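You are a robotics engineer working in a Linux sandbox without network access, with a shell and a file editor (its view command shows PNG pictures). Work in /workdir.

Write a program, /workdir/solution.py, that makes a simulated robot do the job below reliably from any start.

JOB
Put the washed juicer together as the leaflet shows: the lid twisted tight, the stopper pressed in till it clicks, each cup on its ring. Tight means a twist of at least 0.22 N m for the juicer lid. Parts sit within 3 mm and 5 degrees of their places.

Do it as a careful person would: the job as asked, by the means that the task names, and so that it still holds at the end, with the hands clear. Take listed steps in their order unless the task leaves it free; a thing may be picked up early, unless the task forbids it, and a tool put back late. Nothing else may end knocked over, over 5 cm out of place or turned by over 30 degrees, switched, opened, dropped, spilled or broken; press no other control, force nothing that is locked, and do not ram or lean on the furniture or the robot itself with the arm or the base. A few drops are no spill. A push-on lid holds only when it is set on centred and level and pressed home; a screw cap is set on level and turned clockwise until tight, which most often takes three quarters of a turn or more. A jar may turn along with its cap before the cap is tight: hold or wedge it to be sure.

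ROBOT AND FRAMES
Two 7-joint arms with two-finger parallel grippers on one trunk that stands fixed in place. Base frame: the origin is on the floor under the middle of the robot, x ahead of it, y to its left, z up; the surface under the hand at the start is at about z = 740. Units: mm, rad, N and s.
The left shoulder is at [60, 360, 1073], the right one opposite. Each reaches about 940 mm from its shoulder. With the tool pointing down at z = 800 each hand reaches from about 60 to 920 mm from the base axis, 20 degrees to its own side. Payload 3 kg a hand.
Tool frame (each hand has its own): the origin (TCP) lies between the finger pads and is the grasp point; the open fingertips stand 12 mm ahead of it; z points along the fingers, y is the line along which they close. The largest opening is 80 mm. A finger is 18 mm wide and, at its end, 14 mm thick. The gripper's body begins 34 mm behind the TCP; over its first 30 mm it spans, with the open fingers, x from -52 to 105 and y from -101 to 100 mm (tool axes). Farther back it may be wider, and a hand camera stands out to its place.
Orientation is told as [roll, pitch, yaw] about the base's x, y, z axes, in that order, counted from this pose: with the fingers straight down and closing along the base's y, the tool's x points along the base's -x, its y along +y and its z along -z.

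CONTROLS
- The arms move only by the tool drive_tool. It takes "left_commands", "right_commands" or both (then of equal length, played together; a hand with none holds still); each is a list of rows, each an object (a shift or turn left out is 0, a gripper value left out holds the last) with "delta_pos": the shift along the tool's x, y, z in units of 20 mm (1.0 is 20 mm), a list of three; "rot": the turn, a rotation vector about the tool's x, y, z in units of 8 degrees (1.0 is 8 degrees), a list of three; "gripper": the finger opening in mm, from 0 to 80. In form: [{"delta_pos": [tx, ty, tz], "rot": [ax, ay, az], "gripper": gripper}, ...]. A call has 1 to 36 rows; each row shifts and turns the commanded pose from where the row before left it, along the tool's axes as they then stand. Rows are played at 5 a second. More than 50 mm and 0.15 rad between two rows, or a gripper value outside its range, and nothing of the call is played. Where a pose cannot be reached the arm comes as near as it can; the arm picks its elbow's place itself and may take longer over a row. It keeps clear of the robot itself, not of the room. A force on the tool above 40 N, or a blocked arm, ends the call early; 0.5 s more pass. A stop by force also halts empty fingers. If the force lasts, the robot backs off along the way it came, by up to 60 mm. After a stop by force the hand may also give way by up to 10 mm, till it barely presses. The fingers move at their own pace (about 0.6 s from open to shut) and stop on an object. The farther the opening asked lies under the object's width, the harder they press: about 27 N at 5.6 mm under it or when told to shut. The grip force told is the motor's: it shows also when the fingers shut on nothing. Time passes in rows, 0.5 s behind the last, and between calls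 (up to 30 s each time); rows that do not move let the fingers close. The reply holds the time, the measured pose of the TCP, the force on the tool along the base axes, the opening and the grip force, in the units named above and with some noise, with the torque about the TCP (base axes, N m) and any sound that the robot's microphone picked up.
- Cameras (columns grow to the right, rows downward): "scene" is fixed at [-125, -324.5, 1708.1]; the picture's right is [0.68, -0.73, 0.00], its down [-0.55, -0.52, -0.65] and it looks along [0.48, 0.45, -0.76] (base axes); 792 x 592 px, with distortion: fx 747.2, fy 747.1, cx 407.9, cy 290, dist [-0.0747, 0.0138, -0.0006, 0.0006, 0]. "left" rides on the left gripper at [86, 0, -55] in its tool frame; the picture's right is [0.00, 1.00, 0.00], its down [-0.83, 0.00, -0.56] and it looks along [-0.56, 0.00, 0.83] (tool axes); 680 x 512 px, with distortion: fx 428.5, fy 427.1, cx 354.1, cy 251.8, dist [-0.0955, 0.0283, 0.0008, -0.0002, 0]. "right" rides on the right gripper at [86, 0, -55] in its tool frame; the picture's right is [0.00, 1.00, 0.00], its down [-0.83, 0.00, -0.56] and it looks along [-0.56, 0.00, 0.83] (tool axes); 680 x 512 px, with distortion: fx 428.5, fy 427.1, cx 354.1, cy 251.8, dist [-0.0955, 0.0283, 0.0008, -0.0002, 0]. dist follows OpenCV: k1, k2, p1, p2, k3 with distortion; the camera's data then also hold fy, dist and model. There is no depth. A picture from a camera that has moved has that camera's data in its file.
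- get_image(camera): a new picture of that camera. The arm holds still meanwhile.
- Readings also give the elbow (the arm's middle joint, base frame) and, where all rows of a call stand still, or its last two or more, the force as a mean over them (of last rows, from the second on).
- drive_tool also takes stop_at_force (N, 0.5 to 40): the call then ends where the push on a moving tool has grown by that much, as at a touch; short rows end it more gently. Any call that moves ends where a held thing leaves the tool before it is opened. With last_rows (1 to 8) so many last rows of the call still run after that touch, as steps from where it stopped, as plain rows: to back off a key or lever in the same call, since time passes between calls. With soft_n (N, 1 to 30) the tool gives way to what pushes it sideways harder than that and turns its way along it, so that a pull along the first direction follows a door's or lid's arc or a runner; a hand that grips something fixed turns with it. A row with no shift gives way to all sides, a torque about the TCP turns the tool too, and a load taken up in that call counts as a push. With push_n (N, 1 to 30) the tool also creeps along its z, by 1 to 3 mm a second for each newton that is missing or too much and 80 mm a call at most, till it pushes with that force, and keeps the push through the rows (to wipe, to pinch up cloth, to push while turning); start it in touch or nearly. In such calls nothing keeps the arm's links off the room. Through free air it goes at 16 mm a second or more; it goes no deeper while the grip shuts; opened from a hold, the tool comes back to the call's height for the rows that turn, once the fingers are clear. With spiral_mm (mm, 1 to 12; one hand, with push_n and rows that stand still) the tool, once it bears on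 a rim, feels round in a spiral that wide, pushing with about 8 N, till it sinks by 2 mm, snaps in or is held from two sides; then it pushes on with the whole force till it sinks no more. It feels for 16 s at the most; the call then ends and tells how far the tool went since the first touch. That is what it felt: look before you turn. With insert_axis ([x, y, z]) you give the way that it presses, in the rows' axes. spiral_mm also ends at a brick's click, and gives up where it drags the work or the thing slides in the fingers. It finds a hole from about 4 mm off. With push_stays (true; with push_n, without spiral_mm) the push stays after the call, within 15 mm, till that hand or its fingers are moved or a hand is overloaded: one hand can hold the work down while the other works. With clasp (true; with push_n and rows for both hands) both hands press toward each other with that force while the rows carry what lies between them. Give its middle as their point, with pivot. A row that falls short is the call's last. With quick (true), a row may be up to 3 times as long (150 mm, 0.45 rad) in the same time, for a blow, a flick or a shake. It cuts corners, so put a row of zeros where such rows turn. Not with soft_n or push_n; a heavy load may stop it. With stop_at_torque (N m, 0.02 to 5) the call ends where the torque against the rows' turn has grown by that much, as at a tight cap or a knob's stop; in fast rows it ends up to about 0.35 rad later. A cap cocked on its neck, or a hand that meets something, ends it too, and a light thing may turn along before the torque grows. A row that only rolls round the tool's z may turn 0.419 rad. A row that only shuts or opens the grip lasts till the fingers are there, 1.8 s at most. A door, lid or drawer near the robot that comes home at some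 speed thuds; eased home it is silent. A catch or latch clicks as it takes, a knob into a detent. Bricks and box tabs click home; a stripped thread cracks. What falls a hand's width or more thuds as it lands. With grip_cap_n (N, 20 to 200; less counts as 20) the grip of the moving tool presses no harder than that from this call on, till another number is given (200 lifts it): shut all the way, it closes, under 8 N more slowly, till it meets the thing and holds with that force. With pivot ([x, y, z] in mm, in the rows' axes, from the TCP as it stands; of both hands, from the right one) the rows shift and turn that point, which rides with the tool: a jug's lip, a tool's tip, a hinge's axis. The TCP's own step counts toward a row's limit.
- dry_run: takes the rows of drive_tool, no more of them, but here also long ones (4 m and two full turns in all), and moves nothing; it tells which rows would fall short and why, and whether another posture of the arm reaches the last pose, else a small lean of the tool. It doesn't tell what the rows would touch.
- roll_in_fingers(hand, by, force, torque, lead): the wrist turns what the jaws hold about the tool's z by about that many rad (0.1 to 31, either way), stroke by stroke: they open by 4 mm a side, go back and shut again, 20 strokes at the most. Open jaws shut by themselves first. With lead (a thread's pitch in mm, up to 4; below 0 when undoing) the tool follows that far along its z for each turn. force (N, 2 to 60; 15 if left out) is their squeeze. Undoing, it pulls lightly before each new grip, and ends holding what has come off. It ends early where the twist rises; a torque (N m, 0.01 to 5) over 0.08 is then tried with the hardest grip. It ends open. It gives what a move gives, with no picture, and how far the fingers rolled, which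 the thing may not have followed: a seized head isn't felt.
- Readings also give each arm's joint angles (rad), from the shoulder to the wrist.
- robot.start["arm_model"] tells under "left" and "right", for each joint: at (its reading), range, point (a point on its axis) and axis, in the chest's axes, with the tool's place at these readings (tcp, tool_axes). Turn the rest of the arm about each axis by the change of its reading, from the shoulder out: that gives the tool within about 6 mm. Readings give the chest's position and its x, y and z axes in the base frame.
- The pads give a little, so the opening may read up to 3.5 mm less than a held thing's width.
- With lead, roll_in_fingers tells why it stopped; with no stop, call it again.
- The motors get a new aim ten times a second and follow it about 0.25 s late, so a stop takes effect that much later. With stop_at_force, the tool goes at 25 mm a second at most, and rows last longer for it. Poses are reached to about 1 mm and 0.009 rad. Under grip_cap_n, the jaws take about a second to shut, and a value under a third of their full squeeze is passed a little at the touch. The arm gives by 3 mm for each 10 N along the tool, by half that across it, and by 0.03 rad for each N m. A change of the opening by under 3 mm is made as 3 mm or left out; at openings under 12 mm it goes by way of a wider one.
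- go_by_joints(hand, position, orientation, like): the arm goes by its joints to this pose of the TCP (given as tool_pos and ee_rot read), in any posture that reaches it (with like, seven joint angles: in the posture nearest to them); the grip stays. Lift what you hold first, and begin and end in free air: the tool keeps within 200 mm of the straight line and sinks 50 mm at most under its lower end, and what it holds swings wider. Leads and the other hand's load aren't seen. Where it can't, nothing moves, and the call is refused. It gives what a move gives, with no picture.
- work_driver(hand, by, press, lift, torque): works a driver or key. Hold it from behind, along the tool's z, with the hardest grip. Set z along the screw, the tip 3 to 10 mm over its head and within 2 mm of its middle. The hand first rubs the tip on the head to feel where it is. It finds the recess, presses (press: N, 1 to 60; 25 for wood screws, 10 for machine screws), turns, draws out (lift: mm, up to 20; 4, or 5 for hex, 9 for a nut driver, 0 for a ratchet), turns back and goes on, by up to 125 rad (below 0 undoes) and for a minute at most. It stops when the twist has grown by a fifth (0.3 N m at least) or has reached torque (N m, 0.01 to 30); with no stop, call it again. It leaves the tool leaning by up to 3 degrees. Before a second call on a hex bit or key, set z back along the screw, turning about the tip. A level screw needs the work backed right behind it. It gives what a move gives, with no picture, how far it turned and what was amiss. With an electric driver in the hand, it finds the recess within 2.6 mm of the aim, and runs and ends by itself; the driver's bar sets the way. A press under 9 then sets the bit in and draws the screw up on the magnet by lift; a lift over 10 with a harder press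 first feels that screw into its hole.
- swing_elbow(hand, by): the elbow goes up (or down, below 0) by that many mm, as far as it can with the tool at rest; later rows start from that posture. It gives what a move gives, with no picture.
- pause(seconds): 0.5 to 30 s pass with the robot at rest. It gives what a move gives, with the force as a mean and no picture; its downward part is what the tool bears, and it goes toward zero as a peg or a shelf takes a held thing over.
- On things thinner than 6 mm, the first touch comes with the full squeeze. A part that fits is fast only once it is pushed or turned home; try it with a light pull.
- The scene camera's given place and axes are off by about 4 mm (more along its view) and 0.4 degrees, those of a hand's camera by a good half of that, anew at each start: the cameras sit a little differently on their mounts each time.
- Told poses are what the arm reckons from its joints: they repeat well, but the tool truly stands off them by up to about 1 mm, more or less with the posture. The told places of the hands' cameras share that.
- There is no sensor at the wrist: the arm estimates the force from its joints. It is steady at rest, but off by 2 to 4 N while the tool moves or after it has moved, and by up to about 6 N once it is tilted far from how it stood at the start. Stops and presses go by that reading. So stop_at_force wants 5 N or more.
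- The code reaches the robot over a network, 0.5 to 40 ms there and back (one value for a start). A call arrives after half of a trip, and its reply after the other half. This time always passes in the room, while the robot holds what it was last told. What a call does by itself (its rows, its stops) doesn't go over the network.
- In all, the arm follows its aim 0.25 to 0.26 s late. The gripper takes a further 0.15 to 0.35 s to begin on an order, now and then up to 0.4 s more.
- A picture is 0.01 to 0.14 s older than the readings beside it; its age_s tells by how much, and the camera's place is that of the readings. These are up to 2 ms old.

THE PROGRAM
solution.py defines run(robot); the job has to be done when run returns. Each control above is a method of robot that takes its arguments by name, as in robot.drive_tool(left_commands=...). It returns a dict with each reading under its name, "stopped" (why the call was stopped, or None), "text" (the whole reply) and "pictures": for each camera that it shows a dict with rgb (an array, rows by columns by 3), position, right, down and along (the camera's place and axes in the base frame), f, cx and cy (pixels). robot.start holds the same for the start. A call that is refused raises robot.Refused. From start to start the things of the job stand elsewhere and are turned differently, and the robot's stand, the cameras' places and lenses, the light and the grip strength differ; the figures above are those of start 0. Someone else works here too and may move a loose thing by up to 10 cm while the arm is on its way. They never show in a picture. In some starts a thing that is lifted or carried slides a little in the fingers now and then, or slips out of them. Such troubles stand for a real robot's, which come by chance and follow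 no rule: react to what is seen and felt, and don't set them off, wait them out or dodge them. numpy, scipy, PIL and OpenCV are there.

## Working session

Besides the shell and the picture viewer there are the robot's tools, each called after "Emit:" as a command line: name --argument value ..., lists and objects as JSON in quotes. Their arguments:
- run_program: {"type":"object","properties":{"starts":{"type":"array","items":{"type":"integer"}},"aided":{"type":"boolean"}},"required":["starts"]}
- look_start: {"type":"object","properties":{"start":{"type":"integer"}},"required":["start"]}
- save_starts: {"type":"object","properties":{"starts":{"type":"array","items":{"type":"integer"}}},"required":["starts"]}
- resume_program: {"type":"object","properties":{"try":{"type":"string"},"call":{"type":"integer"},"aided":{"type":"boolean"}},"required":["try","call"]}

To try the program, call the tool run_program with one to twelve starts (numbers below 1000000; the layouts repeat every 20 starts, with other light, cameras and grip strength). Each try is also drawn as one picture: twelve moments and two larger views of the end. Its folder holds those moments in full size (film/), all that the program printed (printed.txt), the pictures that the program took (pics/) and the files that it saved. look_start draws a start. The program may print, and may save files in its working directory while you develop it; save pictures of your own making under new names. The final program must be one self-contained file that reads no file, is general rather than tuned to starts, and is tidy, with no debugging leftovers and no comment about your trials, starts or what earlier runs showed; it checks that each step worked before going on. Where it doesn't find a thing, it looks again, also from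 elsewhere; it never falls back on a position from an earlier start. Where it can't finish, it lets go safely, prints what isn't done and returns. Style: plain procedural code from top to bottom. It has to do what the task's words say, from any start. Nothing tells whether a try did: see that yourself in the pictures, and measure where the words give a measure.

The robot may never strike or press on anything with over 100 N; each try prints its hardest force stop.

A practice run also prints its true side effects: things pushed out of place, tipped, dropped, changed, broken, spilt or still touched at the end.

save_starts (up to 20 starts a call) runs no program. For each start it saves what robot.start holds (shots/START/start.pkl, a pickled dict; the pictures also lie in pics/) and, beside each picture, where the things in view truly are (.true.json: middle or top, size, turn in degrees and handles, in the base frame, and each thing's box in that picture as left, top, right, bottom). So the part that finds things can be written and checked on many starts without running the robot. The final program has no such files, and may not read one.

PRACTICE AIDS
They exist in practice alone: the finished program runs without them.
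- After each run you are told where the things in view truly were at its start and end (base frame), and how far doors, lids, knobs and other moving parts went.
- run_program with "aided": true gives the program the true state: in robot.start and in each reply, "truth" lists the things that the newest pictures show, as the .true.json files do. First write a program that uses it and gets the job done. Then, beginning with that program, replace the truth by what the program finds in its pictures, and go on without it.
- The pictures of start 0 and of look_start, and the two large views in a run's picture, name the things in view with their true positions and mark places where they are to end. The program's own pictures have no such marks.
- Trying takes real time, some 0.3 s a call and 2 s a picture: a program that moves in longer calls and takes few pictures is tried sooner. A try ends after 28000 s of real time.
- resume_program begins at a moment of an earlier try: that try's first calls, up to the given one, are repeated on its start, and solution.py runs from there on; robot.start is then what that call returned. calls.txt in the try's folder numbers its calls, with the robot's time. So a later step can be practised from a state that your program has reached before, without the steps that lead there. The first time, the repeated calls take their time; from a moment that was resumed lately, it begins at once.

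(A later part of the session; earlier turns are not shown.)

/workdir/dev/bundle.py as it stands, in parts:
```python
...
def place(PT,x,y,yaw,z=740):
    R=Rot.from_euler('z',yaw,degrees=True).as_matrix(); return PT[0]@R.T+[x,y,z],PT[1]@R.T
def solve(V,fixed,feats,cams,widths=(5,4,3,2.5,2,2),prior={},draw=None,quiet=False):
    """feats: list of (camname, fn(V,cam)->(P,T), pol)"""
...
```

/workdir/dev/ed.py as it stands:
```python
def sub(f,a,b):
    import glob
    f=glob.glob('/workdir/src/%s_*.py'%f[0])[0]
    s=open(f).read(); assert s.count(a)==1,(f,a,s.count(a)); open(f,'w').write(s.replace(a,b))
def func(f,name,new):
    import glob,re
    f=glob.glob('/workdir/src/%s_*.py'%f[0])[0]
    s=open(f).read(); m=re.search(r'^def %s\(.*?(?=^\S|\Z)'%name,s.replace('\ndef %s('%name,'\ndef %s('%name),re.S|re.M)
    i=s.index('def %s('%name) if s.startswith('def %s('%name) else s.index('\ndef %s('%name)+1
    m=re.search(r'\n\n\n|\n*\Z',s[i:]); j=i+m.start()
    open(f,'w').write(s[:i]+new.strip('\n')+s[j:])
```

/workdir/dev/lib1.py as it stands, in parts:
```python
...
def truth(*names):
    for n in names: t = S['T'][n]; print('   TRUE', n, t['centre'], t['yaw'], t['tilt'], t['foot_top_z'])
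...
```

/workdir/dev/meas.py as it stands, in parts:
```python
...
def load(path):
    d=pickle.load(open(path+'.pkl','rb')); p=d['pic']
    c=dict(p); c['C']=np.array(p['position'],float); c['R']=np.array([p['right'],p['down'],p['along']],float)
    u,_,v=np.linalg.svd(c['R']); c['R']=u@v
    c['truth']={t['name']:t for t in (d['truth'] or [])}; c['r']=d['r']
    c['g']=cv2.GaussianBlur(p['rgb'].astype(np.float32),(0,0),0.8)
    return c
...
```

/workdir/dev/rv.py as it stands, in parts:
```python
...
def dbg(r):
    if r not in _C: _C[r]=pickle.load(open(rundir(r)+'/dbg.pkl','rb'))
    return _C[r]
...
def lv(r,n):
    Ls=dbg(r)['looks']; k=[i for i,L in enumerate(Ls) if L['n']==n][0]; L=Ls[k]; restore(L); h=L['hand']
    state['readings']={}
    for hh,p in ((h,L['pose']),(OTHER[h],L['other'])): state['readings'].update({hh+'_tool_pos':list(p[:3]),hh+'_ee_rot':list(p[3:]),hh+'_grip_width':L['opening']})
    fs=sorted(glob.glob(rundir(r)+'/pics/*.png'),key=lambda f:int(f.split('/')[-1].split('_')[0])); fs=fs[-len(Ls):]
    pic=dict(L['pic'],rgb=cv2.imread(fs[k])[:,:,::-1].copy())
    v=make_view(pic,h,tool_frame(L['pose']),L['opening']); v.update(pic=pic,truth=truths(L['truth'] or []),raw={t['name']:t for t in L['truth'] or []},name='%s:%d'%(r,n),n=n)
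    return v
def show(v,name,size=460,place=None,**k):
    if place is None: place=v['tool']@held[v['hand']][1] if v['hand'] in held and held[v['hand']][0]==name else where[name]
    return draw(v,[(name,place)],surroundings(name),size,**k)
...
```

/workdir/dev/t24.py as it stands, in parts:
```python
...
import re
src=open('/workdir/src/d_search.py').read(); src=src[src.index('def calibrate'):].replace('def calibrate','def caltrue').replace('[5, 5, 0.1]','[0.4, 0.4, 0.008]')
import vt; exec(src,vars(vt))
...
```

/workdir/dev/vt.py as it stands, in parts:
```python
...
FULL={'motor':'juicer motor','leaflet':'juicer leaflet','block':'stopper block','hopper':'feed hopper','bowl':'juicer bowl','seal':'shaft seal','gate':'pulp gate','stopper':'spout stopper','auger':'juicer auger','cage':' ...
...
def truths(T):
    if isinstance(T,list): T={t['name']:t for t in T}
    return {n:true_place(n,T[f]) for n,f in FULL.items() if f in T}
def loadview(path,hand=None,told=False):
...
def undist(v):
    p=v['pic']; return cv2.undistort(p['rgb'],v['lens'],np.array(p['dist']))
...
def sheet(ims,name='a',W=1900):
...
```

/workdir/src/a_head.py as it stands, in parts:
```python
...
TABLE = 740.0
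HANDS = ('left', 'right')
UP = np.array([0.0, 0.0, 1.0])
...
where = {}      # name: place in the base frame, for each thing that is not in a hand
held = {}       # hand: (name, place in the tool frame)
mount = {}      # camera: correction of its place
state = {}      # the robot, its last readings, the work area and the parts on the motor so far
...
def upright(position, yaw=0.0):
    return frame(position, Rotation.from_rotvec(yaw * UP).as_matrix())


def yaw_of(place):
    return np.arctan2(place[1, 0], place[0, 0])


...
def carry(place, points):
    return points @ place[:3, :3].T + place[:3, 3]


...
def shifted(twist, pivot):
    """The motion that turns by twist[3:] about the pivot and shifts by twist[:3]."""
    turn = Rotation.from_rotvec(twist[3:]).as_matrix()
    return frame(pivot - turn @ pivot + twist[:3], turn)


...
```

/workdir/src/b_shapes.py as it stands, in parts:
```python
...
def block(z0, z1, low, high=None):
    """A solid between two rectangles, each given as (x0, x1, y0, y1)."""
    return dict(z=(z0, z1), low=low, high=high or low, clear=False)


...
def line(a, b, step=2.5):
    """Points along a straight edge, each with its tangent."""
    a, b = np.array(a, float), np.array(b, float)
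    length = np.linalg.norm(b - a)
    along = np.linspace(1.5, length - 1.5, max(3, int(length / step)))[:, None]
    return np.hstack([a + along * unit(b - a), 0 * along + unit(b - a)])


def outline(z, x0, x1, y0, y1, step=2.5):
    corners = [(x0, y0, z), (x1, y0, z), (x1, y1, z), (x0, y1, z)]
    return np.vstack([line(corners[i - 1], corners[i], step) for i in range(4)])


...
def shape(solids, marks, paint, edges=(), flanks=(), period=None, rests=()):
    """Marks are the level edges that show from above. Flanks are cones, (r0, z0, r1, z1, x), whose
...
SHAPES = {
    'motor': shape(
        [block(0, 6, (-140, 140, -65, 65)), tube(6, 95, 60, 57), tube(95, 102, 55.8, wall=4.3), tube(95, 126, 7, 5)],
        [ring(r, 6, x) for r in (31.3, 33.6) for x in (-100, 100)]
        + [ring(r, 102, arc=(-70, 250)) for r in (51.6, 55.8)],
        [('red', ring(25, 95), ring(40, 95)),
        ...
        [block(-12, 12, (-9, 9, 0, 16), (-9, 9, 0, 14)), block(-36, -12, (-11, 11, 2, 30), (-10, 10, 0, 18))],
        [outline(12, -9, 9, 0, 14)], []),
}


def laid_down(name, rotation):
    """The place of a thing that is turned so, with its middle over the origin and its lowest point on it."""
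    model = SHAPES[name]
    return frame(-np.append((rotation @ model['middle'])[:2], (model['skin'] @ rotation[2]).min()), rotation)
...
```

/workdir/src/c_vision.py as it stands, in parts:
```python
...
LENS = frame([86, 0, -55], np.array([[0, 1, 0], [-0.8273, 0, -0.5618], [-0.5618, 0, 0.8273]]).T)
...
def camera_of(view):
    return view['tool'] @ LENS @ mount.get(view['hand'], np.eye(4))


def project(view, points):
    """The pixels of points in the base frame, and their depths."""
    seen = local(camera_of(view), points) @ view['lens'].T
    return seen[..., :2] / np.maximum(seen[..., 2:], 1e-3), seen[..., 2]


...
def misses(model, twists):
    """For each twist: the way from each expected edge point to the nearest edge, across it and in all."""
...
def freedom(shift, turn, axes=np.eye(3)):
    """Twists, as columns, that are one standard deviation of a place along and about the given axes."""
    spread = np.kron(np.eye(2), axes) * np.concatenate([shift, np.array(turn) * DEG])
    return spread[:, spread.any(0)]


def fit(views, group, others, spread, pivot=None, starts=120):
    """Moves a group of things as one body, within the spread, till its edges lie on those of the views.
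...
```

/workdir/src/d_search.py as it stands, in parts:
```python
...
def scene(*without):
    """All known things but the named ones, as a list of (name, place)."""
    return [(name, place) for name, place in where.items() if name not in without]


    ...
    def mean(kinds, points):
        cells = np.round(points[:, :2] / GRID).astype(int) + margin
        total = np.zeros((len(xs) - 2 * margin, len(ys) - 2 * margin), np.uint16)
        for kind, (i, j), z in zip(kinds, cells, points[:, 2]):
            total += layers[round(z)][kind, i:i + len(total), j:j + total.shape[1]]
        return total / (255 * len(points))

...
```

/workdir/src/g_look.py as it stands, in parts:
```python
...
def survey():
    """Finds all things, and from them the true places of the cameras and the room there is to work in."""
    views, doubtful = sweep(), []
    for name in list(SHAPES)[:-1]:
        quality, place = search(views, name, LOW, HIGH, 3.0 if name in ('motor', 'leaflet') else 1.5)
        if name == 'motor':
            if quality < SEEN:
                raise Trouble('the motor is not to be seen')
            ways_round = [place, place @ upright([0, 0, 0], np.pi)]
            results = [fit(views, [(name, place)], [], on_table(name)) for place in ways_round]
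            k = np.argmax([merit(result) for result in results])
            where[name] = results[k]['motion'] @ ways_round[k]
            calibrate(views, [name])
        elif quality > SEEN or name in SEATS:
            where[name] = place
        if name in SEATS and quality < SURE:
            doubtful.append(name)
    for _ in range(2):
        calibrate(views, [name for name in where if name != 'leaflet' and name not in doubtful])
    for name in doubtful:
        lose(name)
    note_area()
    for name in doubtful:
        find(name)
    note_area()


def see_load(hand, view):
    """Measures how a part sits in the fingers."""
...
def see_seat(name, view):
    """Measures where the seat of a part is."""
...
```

View /workdir/pics/a.png

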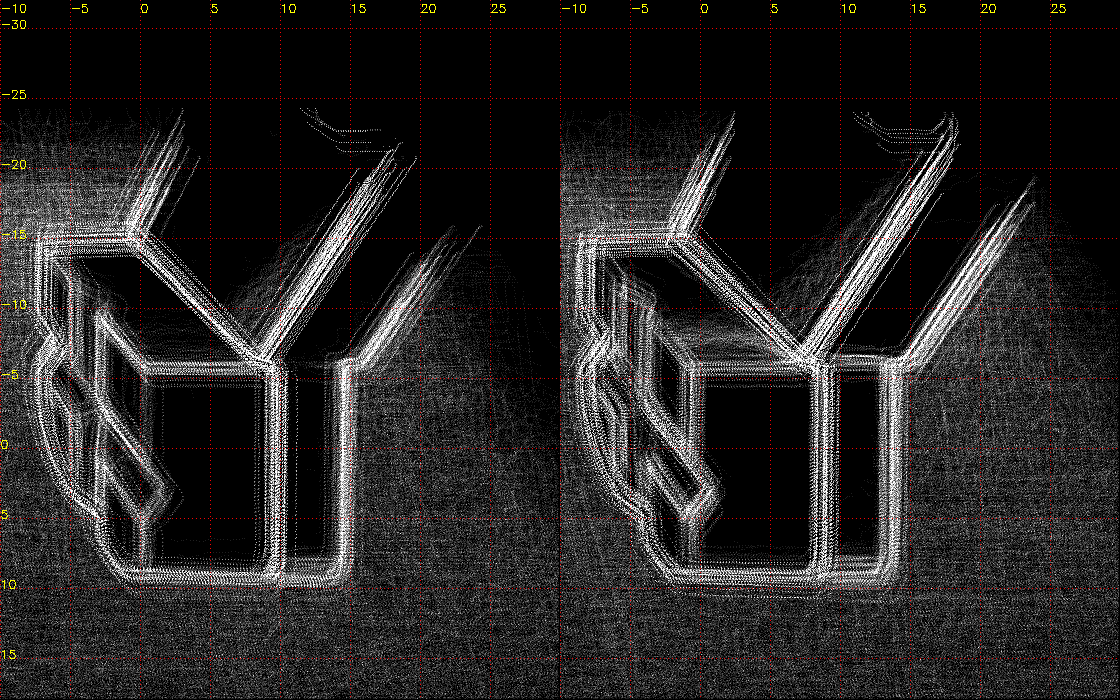

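```bash
cd /workdir/dev; export OMP_NUM_THREADS=1 OPENBLAS_NUM_THREADS=1; cat > _e.py <<'E'
from ed import *
sub('b','''        [outline(12, -9, 9, 0, 14)], []),
''','''        [outline(12, -9, 9, 0, 14)], []),
    'pads': shape(
        [block(-5.9, 9.2, (-9, 9, 40, 49.1)), block(-5.9, 9.2, (-9, 9, -49.1, -40))],
        [line((x0, side * y0, z0), (x1, side * y1, z1), 0.5) for side in (1, -1) for x0, y0, z0, x1, y1, z1 in (
            (9, 49.1, -6, 9, 49.1, 9), (9, 39, 9.2, 9, 50, 9.2), (9, 48.8, -5.9, -9, 48.8, -5.9), (-9, 40, -5.6, -9, 49, -5.6))],
        [('dark', *[line((9, y, -5), (9, y, 8)) for y in (-45, 45)])], period=np.pi),
''')
sub('g','list(SHAPES)[:-1]','list(SHAPES)[:-2]')
func('d','calibrate','''def sighting(view, name, place):
    """How far a view shows a thing off its place, as x, y, z and yaw; the weight of that; and how it
    changes with a twist of the camera. None if the thing does not show well."""
    spread = freedom([2.5, 2.5, 2.5 if name == 'pads' else 1.5], [0, 0, bool(SHAPES[name]['period'])])
    result = fit([dict(view, fingers=[]) if name == 'pads' else view], [(name, place)], scene(name), spread, starts=40)
    if result['edges'] < 0.4 or result['count'] < 0.3 * len(SHAPES[name]['marks']):
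        return None
    model, camera, parts = result['models'][0], camera_of(view), [0, 1, 2, 5]
    apart = misses(model, result['twist'][None])[1][0]
    rates = np.einsum('ni,nij->nj', model['normals'], model['rates'])[:, parts]
    known = (rates.T * np.exp(-0.5 * (apart / model['slack']) ** 2) / model['slack'] ** 2) @ rates * 0.3
    spread = np.linalg.inv(known + np.diag([1e-3, 1e-3, 1e-3, 1.0])) + np.diag([0.3, 0.3, 0.5, 0.003]) ** 2
    effect = -np.kron(np.eye(2), camera[:3, :3])
    effect[:3, 3:] = -np.cross(camera[:3, :3].T, place[:3, 3] - camera[:3, 3]).T
    seen = np.append((result['motion'] @ place - place)[:3, 3], yaw_of(result['motion']))
    return seen, np.linalg.inv(spread), effect[parts]


def calibrate(views, names):
    """Adjusts the mounts of the cameras and the places of the things till all views agree, and show
    the pads of the open fingers where they are."""
    size = 12 + 3 * len(names)
    normal = np.diag(np.concatenate([np.tile([2.0] * 3 + [0.005] * 3, 2), np.tile([5, 5, 0.1], len(names))]) ** -2.0)
    so_far = [mount.setdefault(hand, np.eye(4)) for hand in HANDS]
    pull = np.zeros(size)
    pull[:12] = -np.diag(normal)[:12] * np.ravel([[m[:3, 3], Rotation.from_matrix(m[:3, :3]).as_rotvec()] for m in so_far])
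    rows = []
    for view in views:
        for n, name in enumerate([*names, 'pads']):
            found = sighting(view, name, where.get(name, view['tool']))
            if found:
                effect = np.zeros((4, size + 3))
                effect[:, 6 * HANDS.index(view['hand']) + np.arange(6)] = found[2]
                effect[[0, 1, 3], 12 + 3 * n + np.arange(3)] = 1
                rows.append((effect[:, :size], found[1], found[0]))
    step = np.zeros(size)
    for tolerance in (1e4, 30, 10, 10):
        trust = [1 / (1 + (seen - a @ step) @ w @ (seen - a @ step) / tolerance) for a, w, seen in rows]
        step = np.linalg.solve(normal + sum(t * a.T @ w @ a for t, (a, w, _) in zip(trust, rows)),
                               pull + sum(t * a.T @ w @ seen for t, (a, w, seen) in zip(trust, rows)))
    for hand, twist in zip(HANDS, step[:12].reshape(2, 6)):
        mount[hand] = mount[hand] @ shifted(twist, np.zeros(3))
    for name, (x, y, yaw) in zip(names, step[12:].reshape(-1, 3)):
        where[name] = upright([*where[name][:2, 3] + [x, y], TABLE], yaw_of(where[name]) + yaw)
''')
E
python _e.py; cat > t26.py <<'E'
from vt import *
D={**pickle.load(open('/tmp/ma.pkl','rb')),**pickle.load(open('/tmp/mb.pkl','rb'))}
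for s in map(int,sys.argv[1:]):
    state.clear(); mount.clear(); where.clear()
    V=[loadview(f[:-4],'left' if f[-6]=='l' else 'right') for f in sorted(glob.glob('/workdir/data/%d/s[lr]?.pkl'%s))[::-1]]
    T=truths(pickle.load(open('/workdir/data/%d/truth.pkl'%s,'rb')))
    for n in T: T[n][2,3]=740
    names=[n for n in T if n not in('leaflet','juice cup')]; where.update({n:T[n].copy() for n in T})
    calibrate(V,['motor']); calibrate(V,names); calibrate(V,names); mt=D[s]['mt']
    S=[sighting(v,'pads',v['tool']) for v in V]
    res=[np.mean([x[0][:3]@v['tool'][:3,:3] for x,v in zip(S,V) if x and v['hand']==h],0).round(1).tolist() for h in HANDS]
    e=np.array([(where[n]-T[n])[:2,3] for n in names])
    print(s,[((LENS@mount[h]@np.linalg.inv(LENS@mt[h]))[:3,3]).round(1).tolist() for h in HANDS],'pads',sum(bool(x) for x in S),res,'things',e.mean(0).round(1),e.std(0).round(1),flush=True)
E
(python t26.py $(seq 20 29) > /tmp/a.txt 2>&1 &  python t26.py $(seq 30 39) > /tmp/b.txt 2>&1; wait); cat /tmp/a.txt /tmp/b.txt
```

```text
20 [[0.4, -0.7, -0.1], [-0.3, -0.3, -0.8]] pads 12 [[-0.1, -0.0, 0.3], [-0.1, -0.0, 0.2]] things [-0.  -0.9] [0.4 0.4]
21 [[-0.2, -0.1, -0.4], [-0.2, -1.6, -0.5]] pads 12 [[-0.1, -0.1, 0.3], [-0.1, 0.1, 0.2]] things [ 1.  -0.6] [0.2 0.5]
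22 [[0.4, -0.8, -0.3], [0.2, -0.5, -0.3]] pads 12 [[-0.2, -0.0, 0.5], [-0.1, -0.0, 0.4]] things [-0.8 -0.6] [0.4 0.4]
23 [[0.1, 0.0, -0.2], [0.3, -0.5, -0.3]] pads 12 [[-0.1, -0.0, 0.2], [-0.1, 0.0, 0.3]] things [-0.3 -0.4] [0.3 0.4]
24 [[0.2, -0.3, 0.0], [0.5, -0.6, -0.0]] pads 12 [[0.0, -0.0, 0.1], [-0.1, -0.0, 0.3]] things [-0.4 -0.5] [0.3 0.3]
25 [[0.1, -0.5, -0.1], [-0.1, -0.6, -0.5]] pads 12 [[0.0, -0.0, 0.1], [-0.1, 0.0, 0.4]] things [-0.3 -0.5] [0.4 0.4]
26 [[0.4, -0.4, -0.2], [0.2, -0.8, -0.1]] pads 12 [[-0.0, -0.0, 0.2], [-0.0, 0.0, 0.2]] things [-0.3 -0.7] [0.4 0.4]
27 [[0.8, -1.0, 0.4], [0.7, -0.0, 0.2]] pads 12 [[-0.0, 0.1, -0.1], [-0.1, -0.0, 0.2]] things [-0.9 -0.5] [0.3 0.3]
28 [[0.8, 0.6, 0.3], [0.3, -1.1, -0.0]] pads 12 [[-0.1, -0.1, 0.2], [-0.0, 0.1, 0.1]] things [-1.  -0.5] [0.9 0.3]
29 [[0.6, -0.5, -0.1], [0.2, -0.2, -0.4]] pads 12 [[-0.1, 0.0, 0.2], [-0.1, -0.0, 0.5]] things [-0.5 -0.5] [0.5 0.3]
30 [[0.4, -0.3, -0.0], [0.4, -0.6, -0.3]] pads 12 [[-0.1, -0.0, 0.2], [-0.2, 0.0, 0.5]] things [ 0.  -0.5] [0.3 0.3]
31 [[0.2, 0.1, 0.1], [0.6, 0.2, -0.1]] pads 12 [[-0.0, -0.0, 0.1], [-0.1, -0.0, 0.4]] things [-0.3  0. ] [0.3 0.4]
32 [[-0.1, -0.4, -0.4], [-0.0, -0.7, -0.4]] pads 12 [[-0.0, -0.0, 0.2], [-0.1, 0.0, 0.4]] things [-0.7 -0.6] [0.4 0.3]
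33 [[0.3, -0.4, -0.0], [-0.3, -0.5, -0.9]] pads 12 [[0.0, 0.0, -0.0], [-0.2, -0.0, 0.7]] things [ 0.2 -0.4] [0.5 0.6]
34 [[0.1, -0.3, -0.1], [0.1, -0.1, -0.2]] pads 12 [[-0.0, -0.0, 0.0], [-0.1, 0.0, 0.4]] things [-0.3 -0.2] [0.3 0.4]
35 [[0.2, 0.3, -0.3], [-0.3, -0.6, -0.5]] pads 12 [[-0.0, -0.0, 0.1], [-0.1, 0.0, 0.3]] things [ 0.3 -0.2] [0.3 0.4]
36 [[0.1, -1.1, -0.0], [-0.0, -0.4, -0.2]] pads 12 [[0.0, -0.0, 0.0], [-0.0, -0.0, 0.2]] things [-0.3 -1. ] [0.2 0.4]
37 [[0.5, 0.3, -0.3], [-0.9, -0.2, -0.8]] pads 12 [[-0.2, -0.0, 0.5], [0.0, 0.0, 0.2]] things [0.4 0. ] [0.5 0.3]
38 [[-0.1, 0.3, -0.1], [-0.0, -1.0, -0.3]] pads 12 [[-0.1, -0.1, 0.2], [-0.1, 0.1, 0.3]] things [ 0.1 -0.5] [0.4 0.4]
39 [[-0.1, -0.2, -0.4], [0.2, -1.0, -0.2]] pads 12 [[-0.1, -0.0, 0.2], [-0.1, 0.0, 0.2]] things [-0.1 -0.5] [0.3 0.3]
```

```bash
cd /workdir/dev; export OMP_NUM_THREADS=1 OPENBLAS_NUM_THREADS=1; sed -i 's/(9, 49.1, -6, 9, 49.1, 9)/(9, 49, -6, 9, 49, 9)/; s/(9, 48.8, -5.9, -9, 48.8, -5.9)/(9, 48.7, -5.9, -9, 48.7, -5.9)/; s/40, 49.1)/40, 49)/; s/-49.1, -40/-49, -40/' ../src/b_shapes.py; cat > t27.py <<'E'
"""line-up errors (ahead, side) with the logged and the new calibration"""
from rv import *
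import copy
def err(v,name,place):
    t=v['raw'].get(FULL[name])
    if not t: return np.full(3,np.nan)
    return carry(place,np.array([-2.7,-3.3,0] if name=='bowl' else [0,0,0.])+SHAPES[name]['height']/2*UP)-t['centre']
for r in sys.argv[1:]:
    Ls=dbg(r)['looks']; V=[lv(r,L['n']) for L in Ls[:16]]
    s=dbg(r)['snaps']['make_room bowl']; where.clear(); where.update(copy.deepcopy(s['where'])); mount.clear()
    calibrate(V,['motor'])
    for _ in range(2): calibrate(V,[n for n in where if n!='leaflet'])
    new=dict(mount); del V; seen={}; out=[]
    for L in Ls[16:]:
        h=L['hand']
        if h not in L['held']: continue
        n=L['held'][h][0]
        if np.linalg.norm((L['pose'][:2]-L['where']['motor'][:2,3]))>160: continue
        seen[n]=seen.get(n,0)+1
        if seen[n]!=2: continue
        es=[]
        for m in (L['mount'],new):
            v=lv(r,L['n']); mount.update(m); see_load(h,v); see_seat(n,v); b=SEATS[n][0]
            e=(err(v,n,v['tool']@held[h][1])-err(v,b,where[b]))@upright([0,0,0],L['pose'][5])[:3,:3]; es.append('%.1f,%.1f'%tuple(e[:2]))
        out.append('%s %s>%s'%(n[:5],*es))
    print(r[-2:],' | '.join(out),flush=True)
E
(python t27.py 028_start66 028_start69 028_start61 > /tmp/a.txt 2>&1 &  python t27.py 028_start70 028_start71 028_start67 > /tmp/b.txt 2>&1; wait); cat /tmp/a.txt /tmp/b.txt
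```

```text
66 bowl -0.1,-1.4>2.7,-2.2 | seal 2.2,0.2>2.3,-0.2 | cage 0.4,0.7>0.4,0.6 | strai -0.7,0.2>-0.5,0.0 | auger 0.3,0.5>0.5,-0.1 | lid -2.0,1.2>-1.8,1.0 | gate -2.2,-1.6>-2.5,1.8 | stopp -0.9,0.1>1.1,0.4 | hoppe 0.2,-0.7>0.3,-0.9 | pushe -0.7,-0.1>-0.6,-0.5 | pulp  -0.5,0.3>-0.3,-0.5 | juice -1.0,-1.1>0.3,-0.5
69 bowl -0.9,-0.4>-0.9,-0.4 | seal 1.1,-0.1>1.2,-0.2 | cage -0.0,-0.1>-0.1,-0.1 | strai -1.2,0.7>-1.0,0.7 | auger 0.1,-0.7>0.2,-0.7 | lid -0.4,0.8>-0.6,0.4 | gate -0.7,-0.4>-0.7,1.0 | stopp -1.8,0.6>-1.9,0.6 | hoppe -0.4,0.2>-0.5,0.1 | pushe 0.5,-0.5>0.5,-0.6 | pulp  -0.7,-0.1>-0.6,-0.4 | juice 0.6,0.1>0.8,-0.0
61 bowl -0.6,0.5>-0.6,0.5 | seal 1.2,0.8>1.3,0.7 | cage 1.3,0.8>1.2,0.7 | strai -0.3,0.4>-0.4,0.4 | auger 0.4,0.8>0.6,1.0 | lid -1.2,0.6>-1.2,0.5
70 bowl 1.8,0.2>1.4,-0.3 | seal 2.5,0.5>2.4,0.1 | cage 0.5,0.6>0.5,0.4 | strai -0.1,0.2>-0.2,0.2 | auger 1.8,0.9>1.7,0.8 | lid -0.2,1.8>-0.4,1.7 | gate 1.3,-0.2>0.8,-0.3 | stopp -0.7,0.7>-1.0,0.8 | hoppe 0.8,-0.5>0.8,-0.6 | pushe 0.9,0.3>0.9,0.4 | pulp  0.8,0.7>0.0,0.4 | juice -0.1,-0.3>0.5,-0.7
71 bowl 3.0,0.2>3.3,-0.4 | seal 0.9,-0.5>1.0,-0.8 | cage 0.4,0.2>0.4,0.1 | strai 0.6,-0.2>0.6,-0.3 | auger -0.6,-0.3>-0.4,-0.5 | lid -1.6,0.5>-1.5,0.4 | gate -1.2,-0.4>-1.2,0.5 | stopp -2.1,0.8>-2.3,0.7 | hoppe -0.1,0.4>0.1,0.2 | pushe 0.1,0.2>0.2,0.0 | pulp  0.5,0.4>0.2,0.3 | juice -0.2,0.5>0.0,-0.1
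67 bowl -0.0,0.5>0.2,0.3 | seal 1.5,0.9>1.6,0.7 | cage 0.7,0.0>0.7,0.0 | strai 0.0,0.3>0.0,0.2 | auger 0.2,0.5>0.4,1.1 | lid -0.9,0.8>-0.9,0.7 | gate 1.8,0.6>1.7,0.6
```

```bash
cd /workdir/dev; export OMP_NUM_THREADS=1 OPENBLAS_NUM_THREADS=1; python - <<'E'
from rv import *
ims=[]
for r,n in(('028_start66',317),('028_start66',455),('028_start70',320)):
    v=lv(r,n); ims.append(show(v,'bowl',620)); print(v['raw']['juicer bowl'],v['raw']['pulp gate'])
sheet(ims)
E
```

```text
{'name': 'juicer bowl', 'centre': [524.0, -13.0, 860.0], 'size': [194.0, 106.0, 50.0], 'yaw': -89.0, 'tilt': 0, 'foot_top_z': [835.0, 885.0]} {'name': 'pulp gate', 'centre': [528.0, -96.0, 885.0], 'size': [10.0, 27.0, 32.0], 'yaw': -86.0, 'tilt': 1, 'foot_top_z': [869.0, 901.0]}
{'name': 'juicer bowl', 'centre': [523.0, -12.0, 860.0], 'size': [194.0, 106.0, 50.0], 'yaw': -87.0, 'tilt': 0, 'foot_top_z': [835.0, 885.0]} {'name': 'pulp gate', 'centre': [530.0, -94.0, 885.0], 'size': [10.0, 27.0, 32.0], 'yaw': -87.0, 'tilt': 1, 'foot_top_z': [869.0, 901.0]}Traceback (most recent call last):
  File "<stdin>", line 4, in <module>
  File "/workdir/dev/rv.py", line 15, in lv
    Ls=dbg(r)['looks']; k=[i for i,L in enumerate(Ls) if L['n']==n][0]; L=Ls[k]; restore(L); h=L['hand']
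                          ~~~~~~~~~~~~~~~~~~~~~~~~~~~~~~~~~~~~~~~~~^^^
IndexError: list index out of range
```

View /workdir/pics/a.png

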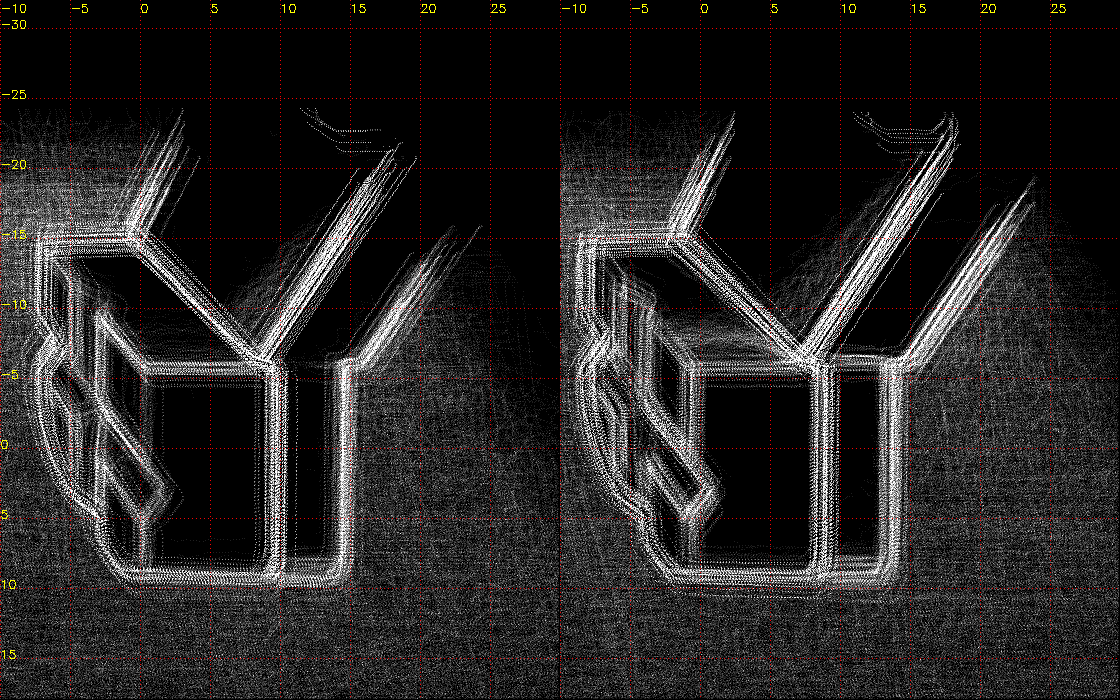

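```bash
cd /workdir/dev; export OMP_NUM_THREADS=1 OPENBLAS_NUM_THREADS=1; python - <<'E'
from rv import *
ims=[]
for r,n in(('028_start66',317),('028_start66',455)):
    v=lv(r,n); ims.append(show(v,'bowl',760))
sheet(ims)
E
awk '$1>=437 && $1<=462' ../runs/028_start66/log.txt | cut -c1-130 | grep -v line_up
```

```text
 437  583.4      . r 3 [369.5, -102.3, 775.4] [0.0, -15.0, 150.9] F [-0.5, -0.6, 0.3] Tz -0.16 w 24.7 36.7 el 43 
 438  584.6      . r 3 [369.8, -102.5, 804.5] [0.0, -15.0, 150.9] F [0.9, 0.0, 1.3] Tz -0.23 w 24.7 36.9 el 31 
 438  584.6 travel right
 440  588.2      . r 15 [530.9, -98.8, 932.6] [0.2, -14.9, 93.0] F [-0.7, 1.1, 0.9] Tz -0.05 w 24.7 36.8 el 13 
 441  588.2    fit gate q 0.78 moved [-0.7, 0.2, 0.3] yaw 0.9 tilt 0.5 ERR [-0.1, -0.4, 0.5] yaw 0.7 truetilt 1 age 0
 441  588.2    fit bowl q 0.50 moved [0.1, 0.4, -0.6] yaw 0.1 tilt 0.0 ERR [-1.3, 1.9, -0.6] yaw 0.7 truetilt 0 age 0
 441  588.2 lower right gate
 442  589.4      . r 1 [531.9, -97.3, 934.1] [-0.1, -15.3, 93.1] F [-0.2, 1.6, 0.7] Tz -0.09 w 24.7 37.0 el 13 
 443  590.1      . r 1 [531.1, -96.8, 932.7] [-0.1, -15.3, 93.1] F [-0.2, 1.4, 1.0] Tz -0.06 w 24.7 37.0 el 14 
 444  591.9      . r 6 [530.8, -97.5, 905.1] [-0.1, -15.3, 93.1] F [-0.6, 0.9, 1.5] Tz 0.06 w 24.7 36.7 el 19 
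 445  591.9    fit gate q 0.70 moved [0.1, -0.1, -0.0] yaw -0.2 tilt 0.2 ERR [-1.0, -0.1, 1.0] yaw 0.5 truetilt 1 age 0
 445  591.9    fit bowl q 0.69 moved [-0.4, -0.0, -0.4] yaw 0.1 tilt 0.0 ERR [-1.7, 1.9, -0.4] yaw 0.8 truetilt 0 age 0
 446  593.0      . r 1 [530.6, -97.5, 905.0] [0.3, -15.5, 93.4] F [0.0, 0.3, 1.1] Tz 0.04 w 24.7 36.9 el 20 
 447  593.8      . r 1 [531.7, -97.2, 905.2] [0.0, -14.7, 93.5] F [-0.2, 0.2, 0.4] Tz -0.03 w 24.7 36.9 el 19 
 448  595.1      . r 4 [531.5, -96.9, 900.7] [0.1, -15.4, 93.4] F [0.1, 1.4, 1.4] Tz -0.03 w 24.7 36.8 el 21 stopped in row 4 (rig
 449  595.9      . r 1 [531.4, -96.8, 904.7] [0.1, -15.4, 93.4] F [0.8, 1.5, 0.1] Tz -0.06 w 24.7 37.1 el 19 
 450  595.9    fit gate q 0.71 moved [-0.0, -0.0, 0.0] yaw 0.0 tilt 0.3 ERR [-0.5, -0.4, 0.6] yaw 0.8 truetilt 0 age 0
 450  595.9    fit bowl q 0.71 moved [0.1, 0.0, -0.6] yaw -0.0 tilt 0.0 ERR [-1.6, 1.9, -0.6] yaw 0.8 truetilt 0 age 0
 451  597.0      . r 1 [531.8, -96.9, 905.7] [0.1, -15.5, 93.4] F [0.8, 1.8, 0.1] Tz -0.01 w 24.7 38.0 el 20 
 452  597.7      . r 1 [531.8, -97.5, 905.2] [0.2, -14.6, 93.4] F [0.8, 1.9, -0.2] Tz -0.01 w 24.7 37.1 el 19 
 453  599.0      . r 4 [530.8, -96.7, 900.7] [0.3, -14.6, 93.4] F [2.1, 0.6, 1.5] Tz 0.09 w 24.7 36.6 el 20 stopped in row 4 (righ
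 454  599.8      . r 1 [530.6, -96.9, 904.5] [0.3, -14.6, 93.4] F [1.2, 0.3, 0.7] Tz -0.02 w 24.7 36.8 el 19 
 455  599.8    fit gate q 0.72 moved [0.0, -0.1, 0.0] yaw -0.2 tilt 0.6 ERR [-0.4, -0.9, 0.4] yaw 0.7 truetilt 1 age 0
 455  599.8    fit bowl q 0.69 moved [-0.0, -0.4, -0.6] yaw 0.0 tilt 0.0 ERR [-1.6, 1.5, -0.6] yaw 0.9 truetilt 0 age 0
 456  600.9      . r 1 [531.4, -98.4, 905.8] [0.2, -15.6, 93.5] F [0.5, -0.1, 0.8] Tz -0.05 w 24.7 37.1 el 19 
 457  601.6      . r 1 [531.5, -98.6, 904.4] [0.5, -15.2, 93.3] F [-0.1, 0.5, 1.9] Tz -0.01 w 24.7 37.2 el 20 
 458  602.7      . r 3 [532.2, -99.0, 898.8] [-0.1, -14.9, 93.5] F [-0.2, -1.2, 5.8] Tz 0.02 w 24.7 36.7 el 21 
 459  604.9      . r 8 [531.6, -99.0, 883.6] [0.1, -15.5, 93.4] F [2.3, -1.9, 2.1] Tz -0.04 w 24.7 36.6 el 25 stopped in row 8 (ri
 459  604.9 let_go right
 460  606.0      . r 1 [531.1, -97.6, 883.5] [0.1, -15.5, 93.9] F [0.0, 1.1, 1.1] Tz 0.02 w 37.6 0.1 el 24 
 461  608.5      . r 4 [530.8, -98.5, 933.1] [0.0, -15.5, 93.9] F [1.8, 1.3, 0.4] Tz 0.04 w 37.6 0.0 el 14 
 461  608.5 check_seated right gate
 462  608.5    fit bowl q 0.45 moved [0.6, 0.6, -0.6] yaw 0.2 tilt 0.0 ERR [-1.0, 2.1, -0.6] yaw 1.1 truetilt 0 age 0
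 462  608.5    fit gate q 0.76 moved [-0.9, -1.4, -0.1] yaw -0.5 tilt 0.3 ERR [-0.6, -0.1, -0.1] yaw 0.5 truetilt 0 age 0
 462  608.5 ===== put_on stopper cpu 135
 462  608.5 take stopper ('left', (16.8, 22, 8.5, 0), -15, 0, 0)
 462  608.5 reach_for stopper left
 462  608.5 travel right
```

View /workdir/pics/a.png

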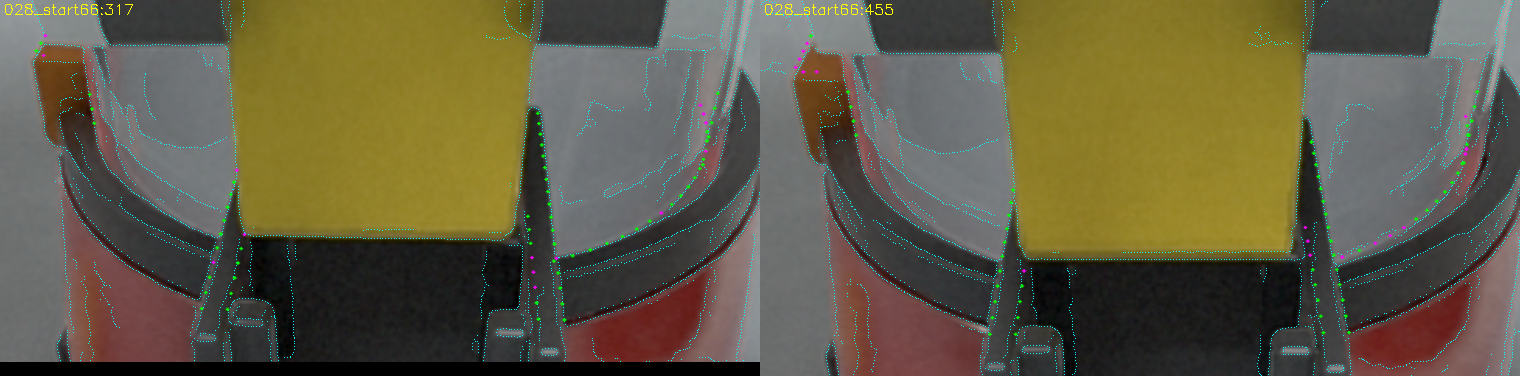

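```bash
cd /workdir/dev; export OMP_NUM_THREADS=1 OPENBLAS_NUM_THREADS=1; cat > t28.py <<'E'
from rv import *
ims=[]
for r in sys.argv[1:]:
  Ls=[L for L in dbg(r)['looks'] if L['hand'] in L['held'] and L['held'][L['hand']][0]=='gate' and np.linalg.norm(L['pose'][:2]-L['where']['motor'][:2,3])<100 and L['pose'][2]>890][:2]
  for L in Ls:
    v=lv(r,L['n']); P=v['truth']['bowl']; c=carry(P,np.array([88,0,18.])); px,d=project(v,c); h=int(26*v['lens'][0,0]/d); k=390/(2*h)
    im=(255*(undist(v)/255.)**0.5).astype(np.uint8)[:,:,::-1]; im=cv2.resize(cv2.getRectSubPix(im,(2*h,2*h),tuple(map(float,px))),(390,390),interpolation=cv2.INTER_CUBIC)
    for p in ((v['points']-px)*k+195).astype(int):
        if (p>=0).all() and (p<390).all(): im[p[1],p[0]]=(255,255,0)
    E=np.vstack([line((92.5,-16,z),(92.5,16,z)) for z in(8,12)]+[line((92.5,y,10),(92.5,y,30)) for y in(-16.6,16.6)]+[line((70,y,30),(94,y,30)) for y in(-16.6,16.6)])
    for p in (project(v,carry(P,E[:,:3]))[0]-px)*k+195: cv2.circle(im,tuple(map(int,p)),1,(0,0,255),-1)
    ims.append(im[::-1,::-1])
sheet(ims,W=1560)
E
python t28.py 028_start66 028_start70 028_start71 028_start69
```

```text
(no output)
```

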